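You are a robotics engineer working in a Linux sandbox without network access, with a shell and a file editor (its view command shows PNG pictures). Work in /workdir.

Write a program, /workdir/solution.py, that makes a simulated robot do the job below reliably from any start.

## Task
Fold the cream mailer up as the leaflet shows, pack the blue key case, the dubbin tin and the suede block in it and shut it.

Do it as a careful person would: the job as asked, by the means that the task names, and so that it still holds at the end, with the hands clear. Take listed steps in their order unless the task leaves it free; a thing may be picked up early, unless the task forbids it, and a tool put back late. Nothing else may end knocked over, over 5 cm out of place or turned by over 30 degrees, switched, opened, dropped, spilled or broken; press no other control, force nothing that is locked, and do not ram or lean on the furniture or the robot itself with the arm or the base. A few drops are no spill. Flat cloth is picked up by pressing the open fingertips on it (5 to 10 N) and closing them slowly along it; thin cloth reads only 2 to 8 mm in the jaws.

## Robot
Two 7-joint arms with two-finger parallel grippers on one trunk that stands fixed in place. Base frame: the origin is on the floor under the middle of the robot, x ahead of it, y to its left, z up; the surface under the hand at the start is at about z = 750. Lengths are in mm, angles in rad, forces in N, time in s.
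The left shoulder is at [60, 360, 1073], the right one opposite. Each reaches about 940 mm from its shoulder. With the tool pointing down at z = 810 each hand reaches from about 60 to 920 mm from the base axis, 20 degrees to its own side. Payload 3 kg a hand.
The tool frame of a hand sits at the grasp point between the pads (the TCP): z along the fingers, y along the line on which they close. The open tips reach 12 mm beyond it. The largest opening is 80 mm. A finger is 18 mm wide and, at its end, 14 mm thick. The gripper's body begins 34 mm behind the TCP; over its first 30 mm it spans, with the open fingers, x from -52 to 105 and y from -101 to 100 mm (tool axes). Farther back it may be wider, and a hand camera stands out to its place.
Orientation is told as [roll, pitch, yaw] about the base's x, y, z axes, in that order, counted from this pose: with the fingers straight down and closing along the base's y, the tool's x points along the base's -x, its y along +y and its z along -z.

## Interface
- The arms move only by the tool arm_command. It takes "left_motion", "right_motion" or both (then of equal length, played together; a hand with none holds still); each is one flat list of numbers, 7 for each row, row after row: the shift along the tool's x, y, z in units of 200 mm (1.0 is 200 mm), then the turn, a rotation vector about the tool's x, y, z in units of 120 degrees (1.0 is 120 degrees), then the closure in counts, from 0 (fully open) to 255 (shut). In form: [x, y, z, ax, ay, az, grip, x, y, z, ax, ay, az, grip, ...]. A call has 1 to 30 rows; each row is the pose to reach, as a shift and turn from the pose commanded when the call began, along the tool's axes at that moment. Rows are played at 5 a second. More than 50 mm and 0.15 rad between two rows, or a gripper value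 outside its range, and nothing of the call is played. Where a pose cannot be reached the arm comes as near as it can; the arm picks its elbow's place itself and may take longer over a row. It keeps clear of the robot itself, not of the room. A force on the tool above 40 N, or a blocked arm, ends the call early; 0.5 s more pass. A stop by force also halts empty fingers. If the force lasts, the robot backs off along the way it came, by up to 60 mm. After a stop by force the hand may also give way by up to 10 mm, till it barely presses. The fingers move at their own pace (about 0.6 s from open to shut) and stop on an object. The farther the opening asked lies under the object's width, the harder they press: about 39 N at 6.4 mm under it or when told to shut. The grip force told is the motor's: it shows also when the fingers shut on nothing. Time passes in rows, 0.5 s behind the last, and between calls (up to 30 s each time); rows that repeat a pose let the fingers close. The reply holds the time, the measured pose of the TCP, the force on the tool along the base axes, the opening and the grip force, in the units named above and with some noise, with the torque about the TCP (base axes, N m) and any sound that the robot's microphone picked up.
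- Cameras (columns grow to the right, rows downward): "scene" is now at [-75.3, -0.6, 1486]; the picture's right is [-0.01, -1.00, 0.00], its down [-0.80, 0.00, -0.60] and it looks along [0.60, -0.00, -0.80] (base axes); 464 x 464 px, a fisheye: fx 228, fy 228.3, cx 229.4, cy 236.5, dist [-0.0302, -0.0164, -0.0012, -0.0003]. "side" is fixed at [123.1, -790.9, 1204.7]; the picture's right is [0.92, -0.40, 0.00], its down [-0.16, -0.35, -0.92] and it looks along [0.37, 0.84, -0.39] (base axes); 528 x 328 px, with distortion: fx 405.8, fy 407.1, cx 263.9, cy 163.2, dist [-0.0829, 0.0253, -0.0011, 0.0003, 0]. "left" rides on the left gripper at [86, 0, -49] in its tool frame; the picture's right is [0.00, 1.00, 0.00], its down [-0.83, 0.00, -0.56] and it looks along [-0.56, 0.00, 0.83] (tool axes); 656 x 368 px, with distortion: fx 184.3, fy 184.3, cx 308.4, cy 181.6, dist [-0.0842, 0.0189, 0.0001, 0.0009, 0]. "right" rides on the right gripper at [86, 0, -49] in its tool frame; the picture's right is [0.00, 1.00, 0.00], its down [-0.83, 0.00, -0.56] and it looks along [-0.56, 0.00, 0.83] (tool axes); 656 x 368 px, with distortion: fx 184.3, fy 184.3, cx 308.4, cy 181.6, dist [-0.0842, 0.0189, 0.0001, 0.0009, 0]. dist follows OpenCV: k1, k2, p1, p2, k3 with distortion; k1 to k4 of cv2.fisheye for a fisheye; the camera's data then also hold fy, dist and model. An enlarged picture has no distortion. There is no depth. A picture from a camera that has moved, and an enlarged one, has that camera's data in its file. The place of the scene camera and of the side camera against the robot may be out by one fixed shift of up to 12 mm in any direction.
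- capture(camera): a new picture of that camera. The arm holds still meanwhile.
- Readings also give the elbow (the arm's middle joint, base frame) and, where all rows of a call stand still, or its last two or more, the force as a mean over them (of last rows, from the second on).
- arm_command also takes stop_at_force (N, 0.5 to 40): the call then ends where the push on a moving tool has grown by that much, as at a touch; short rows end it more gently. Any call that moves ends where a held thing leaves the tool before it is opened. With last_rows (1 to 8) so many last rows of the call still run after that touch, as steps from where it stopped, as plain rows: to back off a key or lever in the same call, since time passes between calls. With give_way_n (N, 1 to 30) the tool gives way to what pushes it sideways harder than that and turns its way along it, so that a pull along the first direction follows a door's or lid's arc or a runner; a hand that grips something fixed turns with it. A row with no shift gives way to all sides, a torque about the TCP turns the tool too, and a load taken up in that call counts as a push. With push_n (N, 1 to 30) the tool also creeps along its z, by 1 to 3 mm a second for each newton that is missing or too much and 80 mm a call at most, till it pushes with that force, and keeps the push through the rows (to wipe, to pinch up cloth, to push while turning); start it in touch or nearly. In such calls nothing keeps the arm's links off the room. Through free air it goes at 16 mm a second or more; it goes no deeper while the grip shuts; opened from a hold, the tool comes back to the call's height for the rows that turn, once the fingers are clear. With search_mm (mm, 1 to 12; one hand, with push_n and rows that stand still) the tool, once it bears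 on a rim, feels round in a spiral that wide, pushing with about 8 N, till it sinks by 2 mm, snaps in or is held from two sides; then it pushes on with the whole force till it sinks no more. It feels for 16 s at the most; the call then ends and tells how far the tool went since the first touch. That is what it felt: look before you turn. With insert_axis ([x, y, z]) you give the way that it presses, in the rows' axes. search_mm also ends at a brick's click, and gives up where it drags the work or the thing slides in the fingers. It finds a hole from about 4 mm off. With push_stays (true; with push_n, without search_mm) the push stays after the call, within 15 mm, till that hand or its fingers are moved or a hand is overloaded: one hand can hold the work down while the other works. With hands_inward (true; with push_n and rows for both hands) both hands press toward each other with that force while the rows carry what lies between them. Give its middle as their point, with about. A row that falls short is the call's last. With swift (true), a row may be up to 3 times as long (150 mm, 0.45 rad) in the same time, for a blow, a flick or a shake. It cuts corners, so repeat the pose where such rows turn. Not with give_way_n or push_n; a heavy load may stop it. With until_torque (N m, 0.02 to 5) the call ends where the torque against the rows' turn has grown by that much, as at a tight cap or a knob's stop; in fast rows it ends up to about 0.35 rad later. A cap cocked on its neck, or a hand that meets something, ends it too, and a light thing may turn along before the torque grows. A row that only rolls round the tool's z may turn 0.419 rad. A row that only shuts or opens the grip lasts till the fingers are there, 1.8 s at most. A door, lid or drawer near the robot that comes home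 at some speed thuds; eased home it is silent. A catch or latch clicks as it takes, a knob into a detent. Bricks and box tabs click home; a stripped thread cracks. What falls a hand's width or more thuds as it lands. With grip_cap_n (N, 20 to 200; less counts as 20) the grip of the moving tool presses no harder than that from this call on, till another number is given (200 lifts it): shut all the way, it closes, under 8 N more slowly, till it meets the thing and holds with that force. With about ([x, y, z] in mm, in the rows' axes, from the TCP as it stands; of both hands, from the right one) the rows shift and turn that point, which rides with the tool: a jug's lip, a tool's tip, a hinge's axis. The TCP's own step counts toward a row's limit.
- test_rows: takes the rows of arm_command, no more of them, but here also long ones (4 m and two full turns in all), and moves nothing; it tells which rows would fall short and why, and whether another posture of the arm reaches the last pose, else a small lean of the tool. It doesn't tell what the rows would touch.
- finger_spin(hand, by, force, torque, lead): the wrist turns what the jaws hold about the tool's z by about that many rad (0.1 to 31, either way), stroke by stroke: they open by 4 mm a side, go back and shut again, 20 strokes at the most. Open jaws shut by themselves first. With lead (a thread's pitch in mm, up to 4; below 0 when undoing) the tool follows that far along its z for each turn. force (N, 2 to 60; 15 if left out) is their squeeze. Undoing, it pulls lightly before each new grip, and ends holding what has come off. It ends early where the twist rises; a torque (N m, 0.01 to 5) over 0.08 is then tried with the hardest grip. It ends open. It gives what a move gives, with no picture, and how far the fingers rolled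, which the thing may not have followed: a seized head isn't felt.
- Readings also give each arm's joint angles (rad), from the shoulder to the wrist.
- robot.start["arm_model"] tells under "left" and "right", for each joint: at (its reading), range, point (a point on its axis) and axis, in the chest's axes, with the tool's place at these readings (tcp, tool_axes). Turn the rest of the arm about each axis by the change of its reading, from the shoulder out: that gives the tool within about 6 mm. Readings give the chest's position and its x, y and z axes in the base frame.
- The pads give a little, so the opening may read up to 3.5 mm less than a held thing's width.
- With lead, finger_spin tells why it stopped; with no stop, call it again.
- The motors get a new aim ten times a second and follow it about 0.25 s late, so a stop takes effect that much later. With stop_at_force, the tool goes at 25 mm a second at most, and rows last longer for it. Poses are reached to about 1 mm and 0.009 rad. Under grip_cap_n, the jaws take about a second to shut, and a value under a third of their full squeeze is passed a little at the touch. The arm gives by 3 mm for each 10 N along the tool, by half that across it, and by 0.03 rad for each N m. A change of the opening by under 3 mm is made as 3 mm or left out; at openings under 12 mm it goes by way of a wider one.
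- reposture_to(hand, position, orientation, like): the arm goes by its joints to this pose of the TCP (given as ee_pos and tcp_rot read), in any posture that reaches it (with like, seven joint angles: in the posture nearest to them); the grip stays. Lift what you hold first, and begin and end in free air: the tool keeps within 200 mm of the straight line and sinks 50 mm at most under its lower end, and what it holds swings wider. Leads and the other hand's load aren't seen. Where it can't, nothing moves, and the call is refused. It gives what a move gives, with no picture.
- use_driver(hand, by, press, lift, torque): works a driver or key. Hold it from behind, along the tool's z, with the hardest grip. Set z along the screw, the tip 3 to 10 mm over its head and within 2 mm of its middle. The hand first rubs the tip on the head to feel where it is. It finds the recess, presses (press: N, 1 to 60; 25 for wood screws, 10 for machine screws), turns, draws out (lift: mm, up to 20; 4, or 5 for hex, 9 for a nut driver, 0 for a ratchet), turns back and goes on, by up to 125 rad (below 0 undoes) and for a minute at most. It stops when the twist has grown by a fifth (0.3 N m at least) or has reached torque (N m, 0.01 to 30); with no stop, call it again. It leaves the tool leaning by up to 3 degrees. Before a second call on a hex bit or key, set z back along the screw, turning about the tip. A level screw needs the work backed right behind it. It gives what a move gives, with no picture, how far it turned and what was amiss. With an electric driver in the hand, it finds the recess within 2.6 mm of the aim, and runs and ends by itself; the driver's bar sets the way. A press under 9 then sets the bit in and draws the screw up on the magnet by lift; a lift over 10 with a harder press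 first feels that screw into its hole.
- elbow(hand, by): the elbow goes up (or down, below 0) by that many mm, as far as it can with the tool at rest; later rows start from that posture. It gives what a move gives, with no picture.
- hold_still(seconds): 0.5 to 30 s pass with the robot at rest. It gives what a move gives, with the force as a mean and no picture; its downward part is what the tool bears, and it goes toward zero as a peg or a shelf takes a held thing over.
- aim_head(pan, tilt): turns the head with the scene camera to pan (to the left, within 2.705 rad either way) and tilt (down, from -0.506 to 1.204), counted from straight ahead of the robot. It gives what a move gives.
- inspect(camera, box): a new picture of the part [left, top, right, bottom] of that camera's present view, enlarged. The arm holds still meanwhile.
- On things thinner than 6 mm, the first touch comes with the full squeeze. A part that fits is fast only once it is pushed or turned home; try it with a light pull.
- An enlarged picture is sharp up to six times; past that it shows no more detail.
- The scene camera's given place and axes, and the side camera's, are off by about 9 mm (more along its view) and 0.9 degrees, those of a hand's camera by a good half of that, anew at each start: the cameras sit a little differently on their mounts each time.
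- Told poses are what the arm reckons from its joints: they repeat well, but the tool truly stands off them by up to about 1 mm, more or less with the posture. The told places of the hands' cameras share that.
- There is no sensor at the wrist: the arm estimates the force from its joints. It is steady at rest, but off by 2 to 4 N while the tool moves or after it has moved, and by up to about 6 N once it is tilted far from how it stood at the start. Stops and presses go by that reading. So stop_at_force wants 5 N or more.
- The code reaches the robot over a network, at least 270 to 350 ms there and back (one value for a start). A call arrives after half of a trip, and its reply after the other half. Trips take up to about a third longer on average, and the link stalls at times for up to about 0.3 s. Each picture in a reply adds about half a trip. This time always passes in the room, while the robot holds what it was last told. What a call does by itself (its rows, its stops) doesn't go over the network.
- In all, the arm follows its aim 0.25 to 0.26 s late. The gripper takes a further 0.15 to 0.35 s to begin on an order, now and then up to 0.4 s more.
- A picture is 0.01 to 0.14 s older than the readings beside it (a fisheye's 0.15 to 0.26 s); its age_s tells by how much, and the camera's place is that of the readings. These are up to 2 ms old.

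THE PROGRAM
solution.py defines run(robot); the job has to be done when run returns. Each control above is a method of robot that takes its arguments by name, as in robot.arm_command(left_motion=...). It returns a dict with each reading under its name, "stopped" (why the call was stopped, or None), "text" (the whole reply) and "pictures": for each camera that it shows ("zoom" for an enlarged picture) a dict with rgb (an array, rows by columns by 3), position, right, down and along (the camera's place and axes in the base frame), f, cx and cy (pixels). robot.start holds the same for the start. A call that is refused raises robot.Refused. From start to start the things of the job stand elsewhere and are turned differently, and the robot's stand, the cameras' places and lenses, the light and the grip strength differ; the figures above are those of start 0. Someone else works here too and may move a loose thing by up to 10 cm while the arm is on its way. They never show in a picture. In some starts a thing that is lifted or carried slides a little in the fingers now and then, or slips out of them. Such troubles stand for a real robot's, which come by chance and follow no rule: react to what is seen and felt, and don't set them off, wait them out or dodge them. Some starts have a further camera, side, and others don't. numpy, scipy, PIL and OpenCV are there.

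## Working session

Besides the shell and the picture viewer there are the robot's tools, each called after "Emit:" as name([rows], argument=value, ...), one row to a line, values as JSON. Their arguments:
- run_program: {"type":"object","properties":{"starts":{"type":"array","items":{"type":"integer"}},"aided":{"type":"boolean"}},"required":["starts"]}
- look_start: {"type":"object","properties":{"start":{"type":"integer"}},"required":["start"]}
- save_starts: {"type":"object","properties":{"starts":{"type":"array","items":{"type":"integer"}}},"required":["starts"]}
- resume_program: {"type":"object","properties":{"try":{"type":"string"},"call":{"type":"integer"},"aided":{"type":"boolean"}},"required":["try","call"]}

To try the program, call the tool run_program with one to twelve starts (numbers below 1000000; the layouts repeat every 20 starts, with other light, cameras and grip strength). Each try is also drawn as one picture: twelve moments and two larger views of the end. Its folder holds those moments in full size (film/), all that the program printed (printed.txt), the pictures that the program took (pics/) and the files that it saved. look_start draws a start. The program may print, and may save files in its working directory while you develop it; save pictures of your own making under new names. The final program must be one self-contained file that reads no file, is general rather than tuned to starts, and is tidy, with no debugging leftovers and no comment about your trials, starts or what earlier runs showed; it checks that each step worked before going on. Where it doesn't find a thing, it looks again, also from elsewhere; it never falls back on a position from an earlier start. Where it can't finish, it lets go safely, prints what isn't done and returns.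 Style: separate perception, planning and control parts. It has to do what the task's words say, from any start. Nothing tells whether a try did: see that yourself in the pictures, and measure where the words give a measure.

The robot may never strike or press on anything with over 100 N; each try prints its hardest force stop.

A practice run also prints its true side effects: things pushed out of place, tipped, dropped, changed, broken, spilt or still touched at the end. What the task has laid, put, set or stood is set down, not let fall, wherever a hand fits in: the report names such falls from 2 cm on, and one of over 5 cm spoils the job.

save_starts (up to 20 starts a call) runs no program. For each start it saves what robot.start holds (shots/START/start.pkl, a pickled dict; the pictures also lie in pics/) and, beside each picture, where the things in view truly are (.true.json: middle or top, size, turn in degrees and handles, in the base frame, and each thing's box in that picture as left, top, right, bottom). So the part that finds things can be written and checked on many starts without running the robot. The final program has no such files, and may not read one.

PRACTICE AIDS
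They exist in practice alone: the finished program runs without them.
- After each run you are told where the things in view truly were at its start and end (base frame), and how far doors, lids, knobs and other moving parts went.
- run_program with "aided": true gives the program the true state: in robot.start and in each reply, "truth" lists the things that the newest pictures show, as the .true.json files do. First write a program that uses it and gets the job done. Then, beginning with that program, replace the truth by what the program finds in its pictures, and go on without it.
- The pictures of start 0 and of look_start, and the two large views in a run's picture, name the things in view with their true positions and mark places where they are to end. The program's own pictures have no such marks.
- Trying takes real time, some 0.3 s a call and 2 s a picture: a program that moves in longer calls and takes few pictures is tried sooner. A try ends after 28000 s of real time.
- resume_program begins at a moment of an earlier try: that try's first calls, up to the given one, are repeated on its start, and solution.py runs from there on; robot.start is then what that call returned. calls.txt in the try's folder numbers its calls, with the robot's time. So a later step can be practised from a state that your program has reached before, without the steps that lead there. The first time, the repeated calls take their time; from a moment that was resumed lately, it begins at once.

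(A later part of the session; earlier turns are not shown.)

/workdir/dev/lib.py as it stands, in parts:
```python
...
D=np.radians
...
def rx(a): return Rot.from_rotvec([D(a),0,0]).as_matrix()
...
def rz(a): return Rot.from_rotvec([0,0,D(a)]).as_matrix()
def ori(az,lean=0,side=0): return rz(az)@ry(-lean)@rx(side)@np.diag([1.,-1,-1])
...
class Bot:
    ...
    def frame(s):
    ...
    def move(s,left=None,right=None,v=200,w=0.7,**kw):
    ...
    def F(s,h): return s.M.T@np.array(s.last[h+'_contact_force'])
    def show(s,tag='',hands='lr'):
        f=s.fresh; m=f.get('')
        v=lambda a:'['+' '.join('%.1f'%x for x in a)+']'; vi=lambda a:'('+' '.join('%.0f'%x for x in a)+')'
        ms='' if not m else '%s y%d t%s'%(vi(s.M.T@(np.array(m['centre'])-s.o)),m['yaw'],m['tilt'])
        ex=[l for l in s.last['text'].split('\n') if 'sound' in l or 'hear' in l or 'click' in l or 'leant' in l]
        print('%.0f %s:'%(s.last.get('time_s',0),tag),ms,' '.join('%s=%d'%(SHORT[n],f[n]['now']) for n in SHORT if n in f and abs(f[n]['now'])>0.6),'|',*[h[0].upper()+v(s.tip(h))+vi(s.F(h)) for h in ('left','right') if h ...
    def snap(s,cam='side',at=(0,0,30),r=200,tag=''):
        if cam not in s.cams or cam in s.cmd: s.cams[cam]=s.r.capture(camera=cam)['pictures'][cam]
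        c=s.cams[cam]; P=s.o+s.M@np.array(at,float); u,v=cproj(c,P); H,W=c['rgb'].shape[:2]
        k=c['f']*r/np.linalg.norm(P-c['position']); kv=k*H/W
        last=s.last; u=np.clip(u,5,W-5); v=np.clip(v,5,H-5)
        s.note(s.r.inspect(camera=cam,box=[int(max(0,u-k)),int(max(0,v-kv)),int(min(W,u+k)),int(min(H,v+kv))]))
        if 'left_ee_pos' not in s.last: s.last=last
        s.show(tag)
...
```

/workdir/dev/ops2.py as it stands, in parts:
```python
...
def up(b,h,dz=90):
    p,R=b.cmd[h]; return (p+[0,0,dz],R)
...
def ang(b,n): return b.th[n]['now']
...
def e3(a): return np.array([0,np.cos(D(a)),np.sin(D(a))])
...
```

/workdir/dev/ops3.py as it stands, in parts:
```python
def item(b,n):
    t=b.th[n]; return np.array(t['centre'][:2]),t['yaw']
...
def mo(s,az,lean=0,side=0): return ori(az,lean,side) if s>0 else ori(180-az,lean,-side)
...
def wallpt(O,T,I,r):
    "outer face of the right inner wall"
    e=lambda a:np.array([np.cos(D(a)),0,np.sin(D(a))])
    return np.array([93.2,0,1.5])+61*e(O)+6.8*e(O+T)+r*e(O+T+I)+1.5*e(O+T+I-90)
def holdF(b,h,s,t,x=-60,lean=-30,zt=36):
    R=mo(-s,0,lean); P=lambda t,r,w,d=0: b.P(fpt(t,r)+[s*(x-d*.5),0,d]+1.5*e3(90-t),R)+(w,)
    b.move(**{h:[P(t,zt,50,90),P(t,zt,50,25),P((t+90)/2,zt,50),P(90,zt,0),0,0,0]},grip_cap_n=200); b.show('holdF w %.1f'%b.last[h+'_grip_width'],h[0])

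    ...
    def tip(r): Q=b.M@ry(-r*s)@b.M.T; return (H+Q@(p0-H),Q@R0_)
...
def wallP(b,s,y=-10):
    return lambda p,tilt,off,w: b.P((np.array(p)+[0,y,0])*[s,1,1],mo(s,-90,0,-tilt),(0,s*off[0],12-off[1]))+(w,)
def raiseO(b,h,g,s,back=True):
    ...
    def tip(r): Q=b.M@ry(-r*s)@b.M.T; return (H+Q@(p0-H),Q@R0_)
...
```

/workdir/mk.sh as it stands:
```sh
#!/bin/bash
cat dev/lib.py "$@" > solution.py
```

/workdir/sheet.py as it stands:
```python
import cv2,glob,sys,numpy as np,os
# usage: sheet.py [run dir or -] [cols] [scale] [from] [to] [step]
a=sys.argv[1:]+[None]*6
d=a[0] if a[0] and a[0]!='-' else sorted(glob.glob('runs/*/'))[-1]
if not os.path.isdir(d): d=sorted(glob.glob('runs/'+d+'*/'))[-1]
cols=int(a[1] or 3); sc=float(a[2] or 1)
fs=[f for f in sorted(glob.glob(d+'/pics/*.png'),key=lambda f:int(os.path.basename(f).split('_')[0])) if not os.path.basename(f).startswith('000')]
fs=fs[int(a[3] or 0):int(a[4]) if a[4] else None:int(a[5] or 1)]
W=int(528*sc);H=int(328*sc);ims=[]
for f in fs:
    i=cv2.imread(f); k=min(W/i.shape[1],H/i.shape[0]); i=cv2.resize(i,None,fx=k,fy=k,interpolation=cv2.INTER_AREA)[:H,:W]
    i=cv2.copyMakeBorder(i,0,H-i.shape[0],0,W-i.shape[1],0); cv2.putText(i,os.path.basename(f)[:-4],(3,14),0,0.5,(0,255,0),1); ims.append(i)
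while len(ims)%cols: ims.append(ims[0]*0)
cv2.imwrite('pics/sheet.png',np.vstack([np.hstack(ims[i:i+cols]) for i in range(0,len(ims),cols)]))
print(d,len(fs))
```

Emit:
resume_program(try="runs/035_start17", call=142, aided=true)

```text
start 17: the program ran to its end; ended at 319 s after 19 calls; force stops 0; side effects: mailer left front ear is still touched; mailer left back ear is still touched; picture: runs/038_start17/film.png
truly, at the start (base frame, mm): cream mailer middle [403.0, 3.0, 751.0], turned -91.0 degrees; blue key case middle [623.0, 300.0, 758.0], turned -105.0 degrees; cream mailer inside top [407.0, 3.0, 753.0], turned -91.0 degrees; dubbin tin middle [423.0, -266.0, 758.0], turned 6.0 degrees; suede block middle [618.0, -174.0, 758.0], turned -155.0 degrees; cream mailer left back ear middle [490.0, 117.0, 751.0], turned to 0.0 degrees (shut 90.0, open 0.0); cream mailer left inner wall middle [405.0, 194.0, 751.0], turned to 0.0 degrees (shut 90.0, open 0.0); cream mailer left wall top middle [404.0, 161.0, 751.0], turned to 0.0 degrees (shut 90.0, open 0.0); cream mailer left outer wall middle [404.0, 127.0, 751.0], turned to -0.0 degrees (shut 90.0, open 0.0); cream mailer left lid wing middle [577.0, 105.0, 751.0], turned to 0.0 degrees (shut 90.0, open 0.0); cream mailer back wall middle [490.0, 2.0, 751.0], turned to -0.0 degrees (shut 90.0, open 0.0); cream mailer left front ear middle [318.0, 118.0, 751.0], turned to -0.0 degrees (shut 90.0, open 0.0); cream mailer lid middle [575.0, 1.0, 751.0], turned to -0.0 degrees (shut 90.0, open 0.0); cream mailer tuck flap middle [657.0, 0.0, 751.0], turned to -0.0 degrees (shut 90.0, open 0.0); leaflet middle [775.0, -69.0, 895.0], turned -100.0 degrees; cream mailer front wall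 middle [316.0, 4.0, 751.0], turned to 0.0 degrees (shut 90.0, open 0.0)
truly, at the end (base frame, mm): cream mailer middle [475.0, -1.0, 751.0], turned -90.0 degrees; blue key case middle [623.0, 300.0, 758.0], turned -105.0 degrees; cream mailer inside top [479.0, -1.0, 753.0], turned -90.0 degrees; dubbin tin middle [600.0, -330.0, 758.0], turned 6.0 degrees; suede block middle [618.0, -174.0, 758.0], turned -155.0 degrees; cream mailer right inner wall middle [475.0, -87.0, 783.0], turned to 90.0 degrees (shut 90.0, open 0.0); cream mailer right outer wall middle [475.0, -95.0, 782.0], turned to 89.5 degrees (shut 90.0, open 0.0); cream mailer right front ear middle [443.0, -91.0, 781.0], turned to 89.5 degrees (shut 90.0, open 0.0); cream mailer right wall top middle [475.0, -91.0, 813.0], turned to 89.3 degrees (shut 90.0, open 0.0); cream mailer right back ear middle [507.0, -91.0, 781.0], turned to 89.5 degrees (shut 90.0, open 0.0); cream mailer left back ear middle [507.0, 95.0, 781.0], turned to 76.3 degrees (shut 90.0, open 0.0); cream mailer left front ear middle [443.0, 91.0, 781.0], turned to 84.1 degrees (shut 90.0, open 0.0); cream mailer left outer wall middle [475.0, 123.0, 752.0], turned to 0.5 degrees (shut 90.0, open 0.0); cream mailer left lid wing middle [533.0, 103.0, 868.0], turned to 0.2 degrees (shut 90.0, open 0.0); cream mailer front wall middle [418.0, -1.0, 782.0], turned to 88.9 degrees (shut 90.0, open 0.0); cream mailer right lid wing middle [533.0, -106.0, 868.0], turned to 0.2 degrees (shut 90.0, open 0.0)
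truly, parts that move: cream mailer left back ear turns from 90 (shut) to 0 (open) degrees: 0 at the start, 0 to 77.2 on the way, 76.3 at the end; cream mailer left inner wall turns from 90 (shut) to 0 (open) degrees: 0 at the start, 0 to 0.1 on the way, 0.1 at the end; cream mailer left wall top turns from 90 (shut) to 0 (open) degrees: 0 at the start, 0 to 0 on the way, 0 at the end; cream mailer left outer wall turns from 90 (shut) to 0 (open) degrees: -0 at the start, -0 to 0.5 on the way, 0.5 at the end; cream mailer left lid wing turns from 90 (shut) to 0 (open) degrees: 0 at the start, 0 to 0.2 on the way, 0.2 at the end; cream mailer back wall turns from 90 (shut) to 0 (open) degrees: -0 at the start, -0 to 89 on the way, 89 at the end; cream mailer left front ear turns from 90 (shut) to 0 (open) degrees: -0 at the start, -0 to 84.7 on the way, 84.1 at the end; cream mailer lid turns from 90 (shut) to 0 (open) degrees: -0 at the start, -0 to -0 on the way, -0 at the end
295 : (1 1 1) y-90 t0 B=88 F=88 rI=103 rO=89 rT=71 lb=77 rb=89 lf=84 rf=89 | L[-87.3 1.2 67.8](-2 1 8) R[89.9 -9.8 20.1](-1 2 2)
298 14 w 14.9 f 2.0 [89.5, 71.0, 103.5] tab 81.01 4.70 [88.8 -9.6 20.2] [-4.   1.1  3.1] []
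300 pinch w 9.2 f 16.1 [90.0, 70.0, 110.1] tab 86.92 4.43 [90.3 -9.8 20.1] [ 3.3 -1.5  3.7] []
301 z17 w 9.2 f 15.8 [90.0, 70.1, 110.0] tab 86.91 4.41 [90.3 -9.7 20.1] [ 1.8 -4.   8.8] []
303 z14 w 9.2 f 15.8 [89.8, 79.0, 101.3] tab 86.85 3.42 [90.1 -9.8 19.2] [ 5.1 -3.4 17.8] []
304 z12 w 9.2 f 15.9 [89.8, 80.2, 100.2] tab 86.93 3.28 [90.  -9.7 19. ] [ 2.9 -1.6 20.4] []
305 z10 w 9.2 f 15.8 [90.0, 80.3, 100.0] tab 86.81 3.25 [89.9 -9.6 18.9] [ 5.5 -2.4 25.8] []
306 z8 w 9.2 f 15.7 [89.7, 87.0, 93.5] tab 86.94 2.49 [90.2 -9.2 18. ] [ 4.9 -5.2 30.2] []
308 relax w 9.2 f 15.7 [89.6, 87.9, 92.5] tab 86.83 2.40 [89.9 -9.8 19. ] [ 0.   1.1 -0.5] []
310 loose w 9.5 f 5.0 [89.6, 87.9, 92.5] tab 86.83 2.40 [ 89.9 -10.   19.2] [0.5 0.3 0. ] []
311 z17 w 9.5 f 5.1 [89.8, 87.9, 92.5] tab 86.83 2.37 [90.2 -9.6 18. ] [ 1.2 -2.5  4.2] []
312 z14 w 9.5 f 5.3 [89.8, 87.9, 92.5] tab 86.83 2.37 [90.2 -9.5 17.9] [ 1.3 -2.1 10.6] []
313 z11 w 9.5 f 4.7 [89.8, 88.9, 91.5] tab 86.83 2.25 [90.2 -9.2 17.7] [ 2.2 -5.4 18.6] []
315 z8 w 9.5 f 5.2 [89.8, 90.2, 90.2] tab 86.82 2.10 [90.1 -9.  17.6] [ 3.5 -7.8 27.3] []
317 open w 79.9 f 0.1 [89.5, 89.3, 90.0] tab 85.67 2.25 [89.4 -9.5 18.8] [-1.4  2.6  0. ] []
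318 open w 79.9 f 0.0 [89.5, 89.3, 90.0] tab 85.67 2.25 [ 89.2 -10.   24.9] [-0.5  1.8  0.5] []
318 : (0 0 1) y-90 t0 F=88 rI=90 rO=89 rT=89 lb=76 rb=89 lf=84 rf=89 | L[-88.4 0.3 67.7](-2 1 7) R[89.2 -10.0 24.9](-0 2 0)
```

```bash
cd /workdir; cat > dev/ops4.py <<'EOF'
def vpress(b,g,s,lean=87):
    "hold both ears of the side -s down"
    R=mo(s,0,lean); P=lambda z,w,x=-88: b.P((x*s,0,z),R,(-9,0,12))+(w,)
    b.move(**{g:[P(85,80,-140),P(72,80,-100),P(67,80)]}); f0=b.F(g)[2]
    b.move(**{g:[P(z,w) for z,w in ((64,80),(62,80),(61,72),(60,64),(59,56),(58,48),(57,40),(56.5,40),(56.5,40))]}); b.show('v1')
    for z in (55.5,54.5,53.5):
        if b.F(g)[2]-f0>9: break
        b.move(**{g:[P(z,40)]*2}); b.show('v%d'%z)
def rollI(b,h,s,again=True):
    P=wallP(b,s); S='right ' if s>0 else 'left '
    def sh(t):
        a=[ang(b,S+n) for n in ('outer wall','wall top','inner wall')]; c=np.cumsum(D(a)); 
        print('%.0f'%b.last['time_s'],t,'w %.1f f %.1f'%(b.last[h+'_grip_width'],b.last[h+'_finger_force']),a,'tab %.1f %.1f'%(93.2+np.cos(c)@[61,6.8,60.4],1.5+np.sin(c)@[61,6.8,60.4]),b.tip(h),b.F(h).round())
    if again: b.move(**{h:[P(wallpt(*a,45),t,(14,0),0) for a,t in (((45,0,0),42),((60,0,0),42),((75,3,2),38),((90,8,6),32))]},v=120)
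    W=[P(wallpt(*a,45),t,(14+w/2,0),w) for a,t,w in (((90,15,8),28,16),((90,22,10),25,32),((90,30,10),22,48),((90,45,10),20,52),((90,60,10),17,52),((90,72,10),14,52))]
    b.move(**{h:W},v=120); sh('top')
    def inner(T,I,r,t):
        Q=wallpt(90,T,I,r); w=(95.2-Q[0]-18*min(0,np.sin(D(t))))/np.cos(D(t)); return P(Q,t,(w/2,0),w)
    b.move(**{h:[inner(*a) for a in ((88,12,37,8),(94,22,39,2),(96,34,40,-4),(96,46,40,-8),(96,56,40,-8),(96,62,40,-8)) for _ in (0,1)]},grip_cap_n=200); sh('jam')
    outer=lambda w,t,c: P((94.7,0,45.5),t,(-w/2,18),c)
    b.move(**{h:[outer(w,t,c) for w,t,c in ((23,-8,18),(21,-6,15),(19,-4,12),(17,-2,12),(15,0,7),(13,1,7),(11,1,3),(9.4,0,3),(9.4,0,3),(9.4,0,3))]}); sh('swept')
    for k in range(3):
        b.move(**{h:[P((89.8,0,26),0,(0,0),15)]*3+[P((89.8,0,z),0,(0,0),15) for z in (23,21,20)]}); sh('down')
        b.move(**{h:[P((89.8,0,20),0,(0,0),3)]*5}); sh('pinch')
        if b.last[h+'_grip_width']>10.5: continue
        b.move(**{h:[P((89.8,0,z),0,(0,0),3) for z in (18,16,14,12,10,10)]}); sh('z10')
        for z in (8,6):
            if b.F(h)[2]>28: break
            b.move(**{h:[P((89.8,0,z),0,(0,0),3)]*2}); sh('z%d'%z)
        if b.tip(h)[2]<18.7: break
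    b.move(**{h:[P((89.8,0,20),0,(0,0),3),50,50,50]}); b.move(**{h:[P((89.8,0,30),0,(0,0),50),P((100,-10,110),0,(0,0),50)]}); sh('off')
def pack(b,h,n,xy):
    c,y=item(b,n); az=(y-180+90)%180+90 if n!='dubbin tin' else 180
    R=ori(az); W=lambda p,z,w:(np.array([*p,750+z+12.]),R,w)
    b.move(**{h:[W(c,110,76),W(c,20,76),W(c,6,76),0,0,0,0]},grip_cap_n=200); w=b.last[h+'_grip_width']; b.show('got w %.1f'%w,h[0])
    Q=lambda z,w,l=0: b.P((*xy,z),ori(-90,l))+(w,)
    b.move(**{h:[W(c,100,0),Q(95,0,-8),Q(50,0,-8),Q(25,0),Q(21,0)]}); b.show('in',h[0])
    b.move(**{h:[w+6]*3+[Q(50,w+6,-8),Q(100,w+6,-8)]}); b.show('out',h[0])
EOF
cat > dev/e9.py <<'EOF'
def run(robot):
    b=Bot(robot); b.o[:2]=474,0;b.M=rz(-90); b.snap('scene',at=(0,0,30),r=150); b.frame(); b.g['right']=0
    vpress(b,'left',1); b.snap('scene',at=(70,30,30),r=100); b.frame()
    rollI(b,'right',1)
    b.move(left=[up(b,'left',15),b.P((-170,0,120),ori(0,86)),b.P((-170,-30,150),ori(-90)),b.P((-240,-10,140),ori(-90))],right=[b.P((150,-50,140),ori(-45))])
    b.snap('scene',at=(0,-20,30),r=150); b.frame()
    holdF(b,'right',-1,ang(b,'front wall')); b.snap('scene',at=(-90,0,30),r=100); b.frame()
    raiseO(b,'left','right',-1,False); rollI(b,'left',-1,False)
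    b.move(right=[50,50,50]); b.move(right=[b.P((110,-56,130),mo(1,0,-30)),b.P((200,-30,150),ori(-90))],left=[b.P((-200,-30,150),ori(-90))])
    b.snap('scene',at=(0,0,30),r=400); b.snap('scene',at=(0,0,30),r=150); b.frame()
EOF
./mk.sh dev/ops2.py dev/ops3.py dev/ops4.py dev/e9.py
```

```text
(no output)
```

Emit:
resume_program(try="runs/033_start17", call=119, aided=true)

```text
start 17: the program ran to its end; ended at 343 s after 41 calls; force stops 0; side effects: none; picture: runs/039_start17/film.png
truly, at the start (base frame, mm): cream mailer middle [403.0, 3.0, 751.0], turned -91.0 degrees; blue key case middle [623.0, 300.0, 758.0], turned -105.0 degrees; cream mailer inside top [407.0, 3.0, 753.0], turned -91.0 degrees; dubbin tin middle [423.0, -266.0, 758.0], turned 6.0 degrees; suede block middle [618.0, -174.0, 758.0], turned -155.0 degrees; cream mailer left back ear middle [490.0, 117.0, 751.0], turned to 0.0 degrees (shut 90.0, open 0.0); cream mailer left inner wall middle [405.0, 194.0, 751.0], turned to 0.0 degrees (shut 90.0, open 0.0); cream mailer left wall top middle [404.0, 161.0, 751.0], turned to 0.0 degrees (shut 90.0, open 0.0); cream mailer left outer wall middle [404.0, 127.0, 751.0], turned to -0.0 degrees (shut 90.0, open 0.0); cream mailer left lid wing middle [577.0, 105.0, 751.0], turned to 0.0 degrees (shut 90.0, open 0.0); cream mailer back wall middle [490.0, 2.0, 751.0], turned to -0.0 degrees (shut 90.0, open 0.0); cream mailer left front ear middle [318.0, 118.0, 751.0], turned to -0.0 degrees (shut 90.0, open 0.0); cream mailer lid middle [575.0, 1.0, 751.0], turned to -0.0 degrees (shut 90.0, open 0.0); cream mailer tuck flap middle [657.0, 0.0, 751.0], turned to -0.0 degrees (shut 90.0, open 0.0); leaflet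 middle [775.0, -69.0, 895.0], turned -100.0 degrees; cream mailer front wall middle [316.0, 4.0, 751.0], turned to 0.0 degrees (shut 90.0, open 0.0)
truly, at the end (base frame, mm): cream mailer middle [475.0, -2.0, 751.0], turned -90.0 degrees; blue key case middle [623.0, 300.0, 758.0], turned -105.0 degrees; cream mailer inside top [479.0, -2.0, 753.0], turned -90.0 degrees; dubbin tin middle [600.0, -330.0, 758.0], turned 6.0 degrees; suede block middle [618.0, -174.0, 758.0], turned -155.0 degrees; cream mailer left lid wing middle [534.0, 103.0, 868.0], turned to 0.2 degrees (shut 90.0, open 0.0); cream mailer right lid wing middle [533.0, -106.0, 868.0], turned to 0.2 degrees (shut 90.0, open 0.0); cream mailer left wall top middle [476.0, 88.0, 813.0], turned to 88.0 degrees (shut 90.0, open 0.0); cream mailer right wall top middle [475.0, -92.0, 813.0], turned to 85.4 degrees (shut 90.0, open 0.0); cream mailer left outer wall middle [476.0, 92.0, 782.0], turned to 89.5 degrees (shut 90.0, open 0.0); cream mailer left front ear middle [444.0, 88.0, 781.0], turned to 89.5 degrees (shut 90.0, open 0.0); cream mailer right outer wall middle [475.0, -95.0, 782.0], turned to 89.6 degrees (shut 90.0, open 0.0); cream mailer right front ear middle [444.0, -92.0, 781.0], turned to 89.5 degrees (shut 90.0, open 0.0); cream mailer left inner wall middle [476.0, 85.0, 783.0], turned to 91.3 degrees (shut 90.0, open 0.0); cream mailer right inner wall middle [475.0, -88.0, 783.0], turned to 93.9 degrees (shut 90.0, open 0.0); cream mailer left back ear middle [507.0, 88.0, 781.0], turned to 89.5 degrees (shut 90.0, open 0.0)
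truly, parts that move: cream mailer left back ear turns from 90 (shut) to 0 (open) degrees: 0 at the start, 0 to 89.8 on the way, 89.5 at the end; cream mailer left inner wall turns from 90 (shut) to 0 (open) degrees: 0 at the start, 0 to 108.9 on the way, 91.3 at the end; cream mailer left wall top turns from 90 (shut) to 0 (open) degrees: 0 at the start, 0 to 99 on the way, 88 at the end; cream mailer left outer wall turns from 90 (shut) to 0 (open) degrees: -0 at the start, -0 to 90.4 on the way, 89.5 at the end; cream mailer left lid wing turns from 90 (shut) to 0 (open) degrees: 0 at the start, 0 to 0.2 on the way, 0.2 at the end; cream mailer back wall turns from 90 (shut) to 0 (open) degrees: -0 at the start, -0 to 88.7 on the way, 88.7 at the end; cream mailer left front ear turns from 90 (shut) to 0 (open) degrees: -0 at the start, -0 to 89.9 on the way, 89.5 at the end; cream mailer lid turns from 90 (shut) to 0 (open) degrees: -0 at the start, -0.2 to -0 on the way, -0.2 at the end
90.3 -9.9 19.4] [-0.  2.  0.]
279 pinch w 9.2 f 20.6 [89.7, 80.1, 100.2] tab 86.8 3.3 [ 90.3 -10.1  19.6] [-1.  2.  1.]
281 z10 w 9.2 f 20.0 [90.2, 80.2, 100.1] tab 86.8 3.2 [90.  -9.7 18.9] [ 4. -6. 26.]
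282 z8 w 9.2 f 19.7 [90.3, 81.1, 99.2] tab 86.8 3.1 [90.  -9.4 18.7] [ 5. -7. 31.]
284 down w 15.4 f 0.1 [89.6, 81.7, 97.6] tab 85.7 3.1 [ 90.  -10.   20.1] [-1.  2. -0.]
286 pinch w 9.2 f 19.7 [89.8, 82.3, 98.1] tab 86.9 3.0 [ 90.4 -10.2  20.2] [-1.  3.  0.]
289 z10 w 9.2 f 19.7 [90.3, 82.4, 98.0] tab 86.9 3.0 [90.5 -9.8 18.6] [ 2. -4. 25.]
290 z8 w 9.2 f 19.9 [90.3, 84.2, 96.2] tab 86.8 2.8 [90.4 -9.5 18.3] [ 3. -6. 30.]
294 off w 50.2 f 0.0 [89.6, 84.6, 94.7] tab 85.7 2.8 [ 99.7 -20.  110.2] [1. 2. 0.]
299 : (-0 0 1) y-90 t0 T=22 rI=94 rO=89 rT=84 rb=89 rf=89 | L[-239.7 -9.8 139.5](-1 -1 0) R[150.1 -49.8 140.3](-0 1 -0)
frame [475.    0.6 750. ] -90.0
304 holdF w 3.0: (3 1 2) y-90 t0 B=88 F=89 rI=93 rO=89 rT=85 rb=89 rf=89 | R[60.2 -56.1 37.1](-3 2 0)
304 : (3 1 2) y-90 t0 B=88 F=89 rI=93 rO=89 rT=85 rb=89 rf=89 | L[-240.4 -10.6 139.7](-0 -0 0) R[60.2 -56.1 37.1](-3 2 0)
frame [475.6  -2.  750. ] -90.12
307 tipped: (3 -1 20) y-90 t12 B=88 F=90 rI=93 rO=89 rT=85 rb=89 rf=89 | L[-238.9 -10.0 46.1](-1 -1 0) R[66.4 -56.7 43.3](-1 1 -1)
312 O up: (0 -1 2) y-90 t0 F=89 lI=6 rI=93 lO=90 rO=89 lT=6 rT=85 rb=89 lf=89 rf=89 | L[-94.8 -9.7 105.8](-1 1 -0) R[57.6 -56.7 37.2](-1 1 1)
315 top w 52.1 f 0.2 [90.3, 72.6, 11.9] tab 26.2 70.0 [-81.3 -10.4  62.9] [-0. -0.  2.]
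320 jam w 27.8 f 1.5 [90.3, 99.0, 58.2] tab 63.1 5.6 [-83.6 -10.9  26.9] [ 0. -1. -0.]
322 swept w 12.4 f 16.0 [90.1, 70.2, 104.0] tab 80.7 4.7 [-88.8 -10.4  29. ] [ 2. -2.  4.]
324 down w 16.2 f 3.5 [89.2, 75.3, 95.7] tab 77.2 4.8 [-88.  -10.   22.5] [ 1. -1.  5.]
327 pinch w 9.2 f 15.9 [90.0, 71.2, 108.9] tab 86.9 4.3 [-90.   -9.9  21.7] [-2.  1.  4.]
329 z10 w 9.2 f 16.2 [90.3, 81.4, 99.0] tab 86.9 3.1 [-89.5  -9.6  18.8] [-6. -4. 23.]
330 z8 w 9.5 f 16.1 [90.3, 82.1, 98.3] tab 86.9 3.0 [-89.5  -9.5  18.6] [-8. -6. 28.]
332 z6 w 9.5 f 16.5 [90.2, 88.8, 91.6] tab 86.8 2.2 [-89.6  -9.1  17.7] [-8. -8. 31.]
335 off w 49.4 f 0.0 [89.5, 88.0, 91.3] tab 85.7 2.4 [-99.9 -20.8 110.3] [ 0. -1. -1.]
341 : (0 -1 1) y-90 t0 lI=91 rI=93 lO=89 rO=89 lT=88 rT=85 lb=89 lf=89 rf=89 | L[-199.7 -29.7 150.0](-0 -2 -2) R[200.2 -29.8 150.2](-1 2 2)
341 : (0 -1 1) y-90 t0 lI=91 rI=93 lO=89 rO=89 lT=88 rT=85 lb=89 lf=89 rf=89 | L[-199.7 -29.7 150.0](-0 -2 -2) R[200.2 -29.8 150.2](-1 2 2)
frame [475.3  -1.7 750. ] -90.0
```

```bash
cd /workdir; head -16 runs/039_start17/printed.txt | cut -c1-170; tail -3 runs/039_start17/calls.txt; python sheet.py - 2 1.0 -2
```

```text
258 : (-1 1 1) y-90 t0 rI=1 lO=0 rO=41 rT=1 lb=77 rb=77 lf=84 rf=85 | L[-171.8 0.5 119.8](-1 1 -1) R[196.2 -9.2 55.8](-2 2 -2)
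frame [475.   1. 750.] -90.0
264 v1: (0 0 1) y-90 t0 B=87 rI=1 rO=37 rT=1 lb=77 lf=83 rf=85 | L[-87.2 -0.2 67.9](-3 -2 8) R[197.3 -10.4 55.9](-4 2 -2)
264 : (0 0 1) y-90 t0 B=87 rI=1 rO=37 rT=1 lb=77 lf=83 rf=85 | L[-87.2 -0.2 67.9](-3 -2 8) R[197.3 -10.4 55.9](-4 2 -2)
frame [474.6   1.  750. ] -89.84
269 top w 52.1 f 0.0 [90.4, 71.5, 11.5] tab 26.3 71.6 [81.1 -9.8 63.4] [1. 0. 1.]
272 jam w 28.1 f 0.7 [90.3, 99.3, 58.7] tab 63.8 5.2 [83.7 -9.5 27.6] [-2. -0.  1.]
275 swept w 9.2 f 19.4 [89.7, 78.6, 101.7] tab 86.9 3.5 [90.  -9.5 28.5] [-1.  0.  4.]
277 down w 15.4 f 0.1 [89.6, 79.5, 99.7] tab 85.7 3.4 [90.3 -9.9 19.4] [-0.  2.  0.]
279 pinch w 9.2 f 20.6 [89.7, 80.1, 100.2] tab 86.8 3.3 [ 90.3 -10.1  19.6] [-1.  2.  1.]
281 z10 w 9.2 f 20.0 [90.2, 80.2, 100.1] tab 86.8 3.2 [90.  -9.7 18.9] [ 4. -6. 26.]
282 z8 w 9.2 f 19.7 [90.3, 81.1, 99.2] tab 86.8 3.1 [90.  -9.4 18.7] [ 5. -7. 31.]
284 down w 15.4 f 0.1 [89.6, 81.7, 97.6] tab 85.7 3.1 [ 90.  -10.   20.1] [-1.  2. -0.]
286 pinch w 9.2 f 19.7 [89.8, 82.3, 98.1] tab 86.9 3.0 [ 90.4 -10.2  20.2] [-1.  3.  0.]
289 z10 w 9.2 f 19.7 [90.3, 82.4, 98.0] tab 86.9 3.0 [90.5 -9.8 18.6] [ 2. -4. 25.]
290 z8 w 9.2 f 19.9 [90.3, 84.2, 96.2] tab 86.8 2.8 [90.4 -9.5 18.3] [ 3. -6. 30.]
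158 341.4 s arm_command
159 341.8 s inspect
160 342.3 s inspect
runs/039_start17/ 2
```

View /workdir/pics/sheet.png

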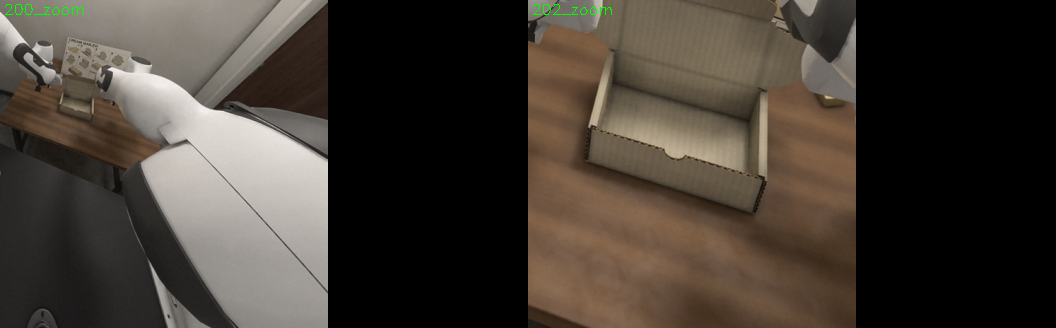

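```bash
cd /workdir; cat >> dev/ops4.py <<'EOF'
def flap(b,h,H,e,n,R,a0,amax,r=27,beta=0):
    "fold a flap of the lid with the leading finger, ending astride its crease"
    sg=np.sign(R[:,1]@n); face=lambda a,r: H+r*(np.cos(D(a))*e+np.sin(D(a))*n)+1.5*(np.sin(D(a))*e-np.cos(D(a))*n)
    sw=90+beta
    def P(a,w,d=0):
        k=14 if a<sw else 0
        return b.P(face(a,r+k*np.cos(D(beta)))+d,R,(0,sg*(w/2+k),12))+(w,)
    wd=lambda a: ((face(a,r)-H)@n+1.5)/np.cos(D(beta))
    b.move(**{h:[P(a0,0,60*e-16*n),P(a0,0,-16*n)]}); b.show('flap0',h[0])
    b.move(**{h:[P(a,w) for a,w in ((a0,0),(a0+10,10),(a0+22,20),(a0+35,30),(65,38),(78,38),(88,38))]},v=80); b.show('flap88',h[0])
    A=[a for a in (100,112,124,135,146,157,168,175) if a<=amax]
    b.move(**{h:[P(a,max(0,wd(a)+np.interp(a,[120,150],[6,0]))) for a in A+A[-1:]*3]},v=80); b.show('flap%d w %.1f f %.1f'%(A[-1],b.last[h+'_grip_width'],b.last[h+'_finger_force']),h[0])
    return P,wd
def lidpt(s,L=0,B=88.7): return np.array([0,56.5,1.5])+60.8*e3(B)+s*e3(B+L)
def wing(b,h,s):
    R=mo(s,180,80); return flap(b,h,lidpt(62)+[82*s,0,0],np.array([s,0,0.]),e3(178.7),R,0,175)
def unwing(b,h,s):
    p,R=b.cmd[h]; X=b.M@[s,0,0.]; Y=b.M@[0,1,0.]
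    b.move(**{h:[(p-8*Y,R,25),(p-15*Y,R,42),(p-15*Y+20*X,R,42),(p-15*Y+90*X,R,42)]},v=120); b.show('unwing',h[0])
def vee(b,L,T,phi,x=-30,r=25,extra=0):
    "finger tips on lid and tuck flap"
    H=lidpt(109.7,L)+[x,0,0]; a=88.7+L; R=rx(phi)@ori(180); u=-R[:,1]
    Q=H+r*e3(a+T)+1.5*e3(a+T-90); w=((Q-H)@e3(a+90)+1.5)/(u@e3(a+90))
    return b.P(Q-w*u,R,(0,(w+extra)/2,12))+(w+extra,)
EOF
cat > dev/e9.py <<'EOF'
def run(robot):
    b=Bot(robot); b.o[:2]=475,-2;b.M=rz(-90)
    b.th.update({'blue key case':dict(centre=[623,300],yaw=-105),'dubbin tin':dict(centre=[600,-330],yaw=0),'suede block':dict(centre=[618,-174],yaw=-155)})
    b.move(right=[b.P((330,0,140),ori(-90))])
    pack(b,'left','blue key case',(-43,4)); b.move(left=[b.P((-280,-40,130),ori(-90))])
    pack(b,'right','suede block',(3,4)); pack(b,'right','dubbin tin',(48,4))
    b.move(right=[b.P((220,-30,150),ori(-90)),b.P((200,40,150),ori(180,80))],left=[b.P((-150,-50,140),ori(-135))]); b.snap('scene',at=(0,0,30),r=150); b.frame()
    holdF(b,'left',1,89); b.snap('scene',at=(30,50,120),r=150)
    wing(b,'right',1); b.snap('side',at=(0,50,120),r=150)
    b.move(left=[50,50,50]); b.move(left=[b.P((-110,-56,130),mo(-1,0,-30)),b.P((-200,-30,150),ori(-90)),b.P((-200,40,150),ori(0,80))])
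    b.snap('scene',at=(-30,50,120),r=150)
    wing(b,'left',-1); unwing(b,'left',-1); b.snap('scene',at=(0,50,140),r=150)
    b.move(left=[b.P((-200,20,270),ori(-90)),b.P((-100,60,280),ori(180))])
    flap(b,'left',lidpt(109.7)+[-30,0,0],e3(88.7),e3(178.7),rx(-25)@ori(180),21,135,25,25)
    b.move(left=[vee(b,0,T,-25) for T in (135,125,112,112,112)]); b.snap('side',at=(0,50,120),r=150)
    unwing(b,'right',1); b.snap('scene',at=(0,30,100),r=150)
    for Ls in ((5,10,15,20,25,30),(38,46,54,60),(66,72)):
        b.move(left=[vee(b,L,112,L-25) for L in Ls],v=80); b.show('L%d'%Ls[-1],'l')
    b.snap('side',at=(0,0,70),r=150)
    b.move(left=[vee(b,L,112,phi,extra=ex) for L,phi,ex in ((72,47,10),(73,44,22),(76,38,26),(80,32,26),(85,28,26),(89,25,26),(92,25,26),(93,25,26))],v=60); b.show('L92','l')
    b.move(left=[up(b,'left',10),up(b,'left',100)]); b.snap('side',at=(0,0,50),r=150); robot.hold_still(seconds=5); b.snap('scene',at=(0,0,50),r=150)
EOF
./mk.sh dev/ops2.py dev/ops3.py dev/ops4.py dev/e9.py
```

```text
(no output)
```

Emit:
resume_program(try="runs/039_start17", call=158, aided=true)

```text
start 17: the program crashed; ended at 351 s after 3 calls; force stops 0; side effects: post key case was dropped, not set down; blue key case was let fall 6 cm into its place; picture: runs/040_start17/film.png
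truly, at the start (base frame, mm): cream mailer middle [403.0, 3.0, 751.0], turned -91.0 degrees; blue key case middle [623.0, 300.0, 758.0], turned -105.0 degrees; cream mailer inside top [407.0, 3.0, 753.0], turned -91.0 degrees; dubbin tin middle [423.0, -266.0, 758.0], turned 6.0 degrees; suede block middle [618.0, -174.0, 758.0], turned -155.0 degrees; cream mailer left back ear middle [490.0, 117.0, 751.0], turned to 0.0 degrees (shut 90.0, open 0.0); cream mailer left inner wall middle [405.0, 194.0, 751.0], turned to 0.0 degrees (shut 90.0, open 0.0); cream mailer left wall top middle [404.0, 161.0, 751.0], turned to 0.0 degrees (shut 90.0, open 0.0); cream mailer left outer wall middle [404.0, 127.0, 751.0], turned to -0.0 degrees (shut 90.0, open 0.0); cream mailer left lid wing middle [577.0, 105.0, 751.0], turned to 0.0 degrees (shut 90.0, open 0.0); cream mailer back wall middle [490.0, 2.0, 751.0], turned to -0.0 degrees (shut 90.0, open 0.0); cream mailer left front ear middle [318.0, 118.0, 751.0], turned to -0.0 degrees (shut 90.0, open 0.0); cream mailer lid middle [575.0, 1.0, 751.0], turned to -0.0 degrees (shut 90.0, open 0.0); cream mailer tuck flap middle [657.0, 0.0, 751.0], turned to -0.0 degrees (shut 90.0, open 0.0); leaflet middle [775.0, -69.0, 895.0], turned -100.0 degrees; cream mailer front wall middle [316.0, 4.0, 751.0], turned to 0.0 degrees (shut 90.0, open 0.0)
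truly, at the end (base frame, mm): cream mailer middle [475.0, -2.0, 751.0], turned -90.0 degrees; blue key case middle [622.0, 299.0, 758.0], turned -104.0 degrees; cream mailer inside top [479.0, -2.0, 753.0], turned -90.0 degrees; dubbin tin middle [600.0, -330.0, 758.0], turned 6.0 degrees; suede block middle [618.0, -174.0, 758.0], turned -155.0 degrees; cream mailer left lid wing middle [534.0, 103.0, 868.0], turned to 0.2 degrees (shut 90.0, open 0.0); cream mailer left back ear middle [507.0, 88.0, 781.0], turned to 89.5 degrees (shut 90.0, open 0.0); cream mailer left wall top middle [476.0, 88.0, 813.0], turned to 88.0 degrees (shut 90.0, open 0.0); cream mailer left outer wall middle [476.0, 92.0, 782.0], turned to 89.5 degrees (shut 90.0, open 0.0); cream mailer left inner wall middle [476.0, 85.0, 783.0], turned to 91.3 degrees (shut 90.0, open 0.0); cream mailer right lid wing middle [533.0, -106.0, 868.0], turned to 0.2 degrees (shut 90.0, open 0.0); cream mailer left front ear middle [444.0, 88.0, 781.0], turned to 89.5 degrees (shut 90.0, open 0.0); cream mailer right wall top middle [475.0, -92.0, 813.0], turned to 85.4 degrees (shut 90.0, open 0.0); cream mailer lid middle [534.0, -2.0, 867.0], turned to -0.1 degrees (shut 90.0, open 0.0); cream mailer right outer wall middle [475.0, -95.0, 782.0], turned to 89.6 degrees (shut 90.0, open 0.0); cream mailer right back ear middle [507.0, -92.0, 781.0], turned to 89.5 degrees (shut 90.0, open 0.0)
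truly, parts that move: cream mailer left back ear turns from 90 (shut) to 0 (open) degrees: 0 at the start, 0 to 89.8 on the way, 89.5 at the end; cream mailer left inner wall turns from 90 (shut) to 0 (open) degrees: 0 at the start, 0 to 108.9 on the way, 91.3 at the end; cream mailer left wall top turns from 90 (shut) to 0 (open) degrees: 0 at the start, 0 to 99 on the way, 88 at the end; cream mailer left outer wall turns from 90 (shut) to 0 (open) degrees: -0 at the start, -0 to 90.4 on the way, 89.5 at the end; cream mailer left lid wing turns from 90 (shut) to 0 (open) degrees: 0 at the start, 0 to 0.2 on the way, 0.2 at the end; cream mailer back wall turns from 90 (shut) to 0 (open) degrees: -0 at the start, -0 to 89.2 on the way, 89.2 at the end; cream mailer left front ear turns from 90 (shut) to 0 (open) degrees: -0 at the start, -0 to 89.9 on the way, 89.5 at the end; cream mailer lid turns from 90 (shut) to 0 (open) degrees: -0 at the start, -0.2 to -0 on the way, -0.1 at the end
348 got w 49.4: (0 0 1) y-90 t0 lI=91 rI=93 lO=89 rO=89 lT=88 rT=85 lb=89 rb=89 rf=89 | L[-302.6 147.7 5.4](-1 -1 -0)
  !! left err 253.2 stopped in row 5 (left hand): the held thing left the tool;  []
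350 STOP: (0 0 1) y-90 t0 lI=91 lO=89 rO=89 lT=88 rT=85 lb=89 rb=89 lf=89 | L[-254.5 120.4 98.2](-0 -1 -1) R[329.0 0.7 140.0](0 1 1)
stop
```

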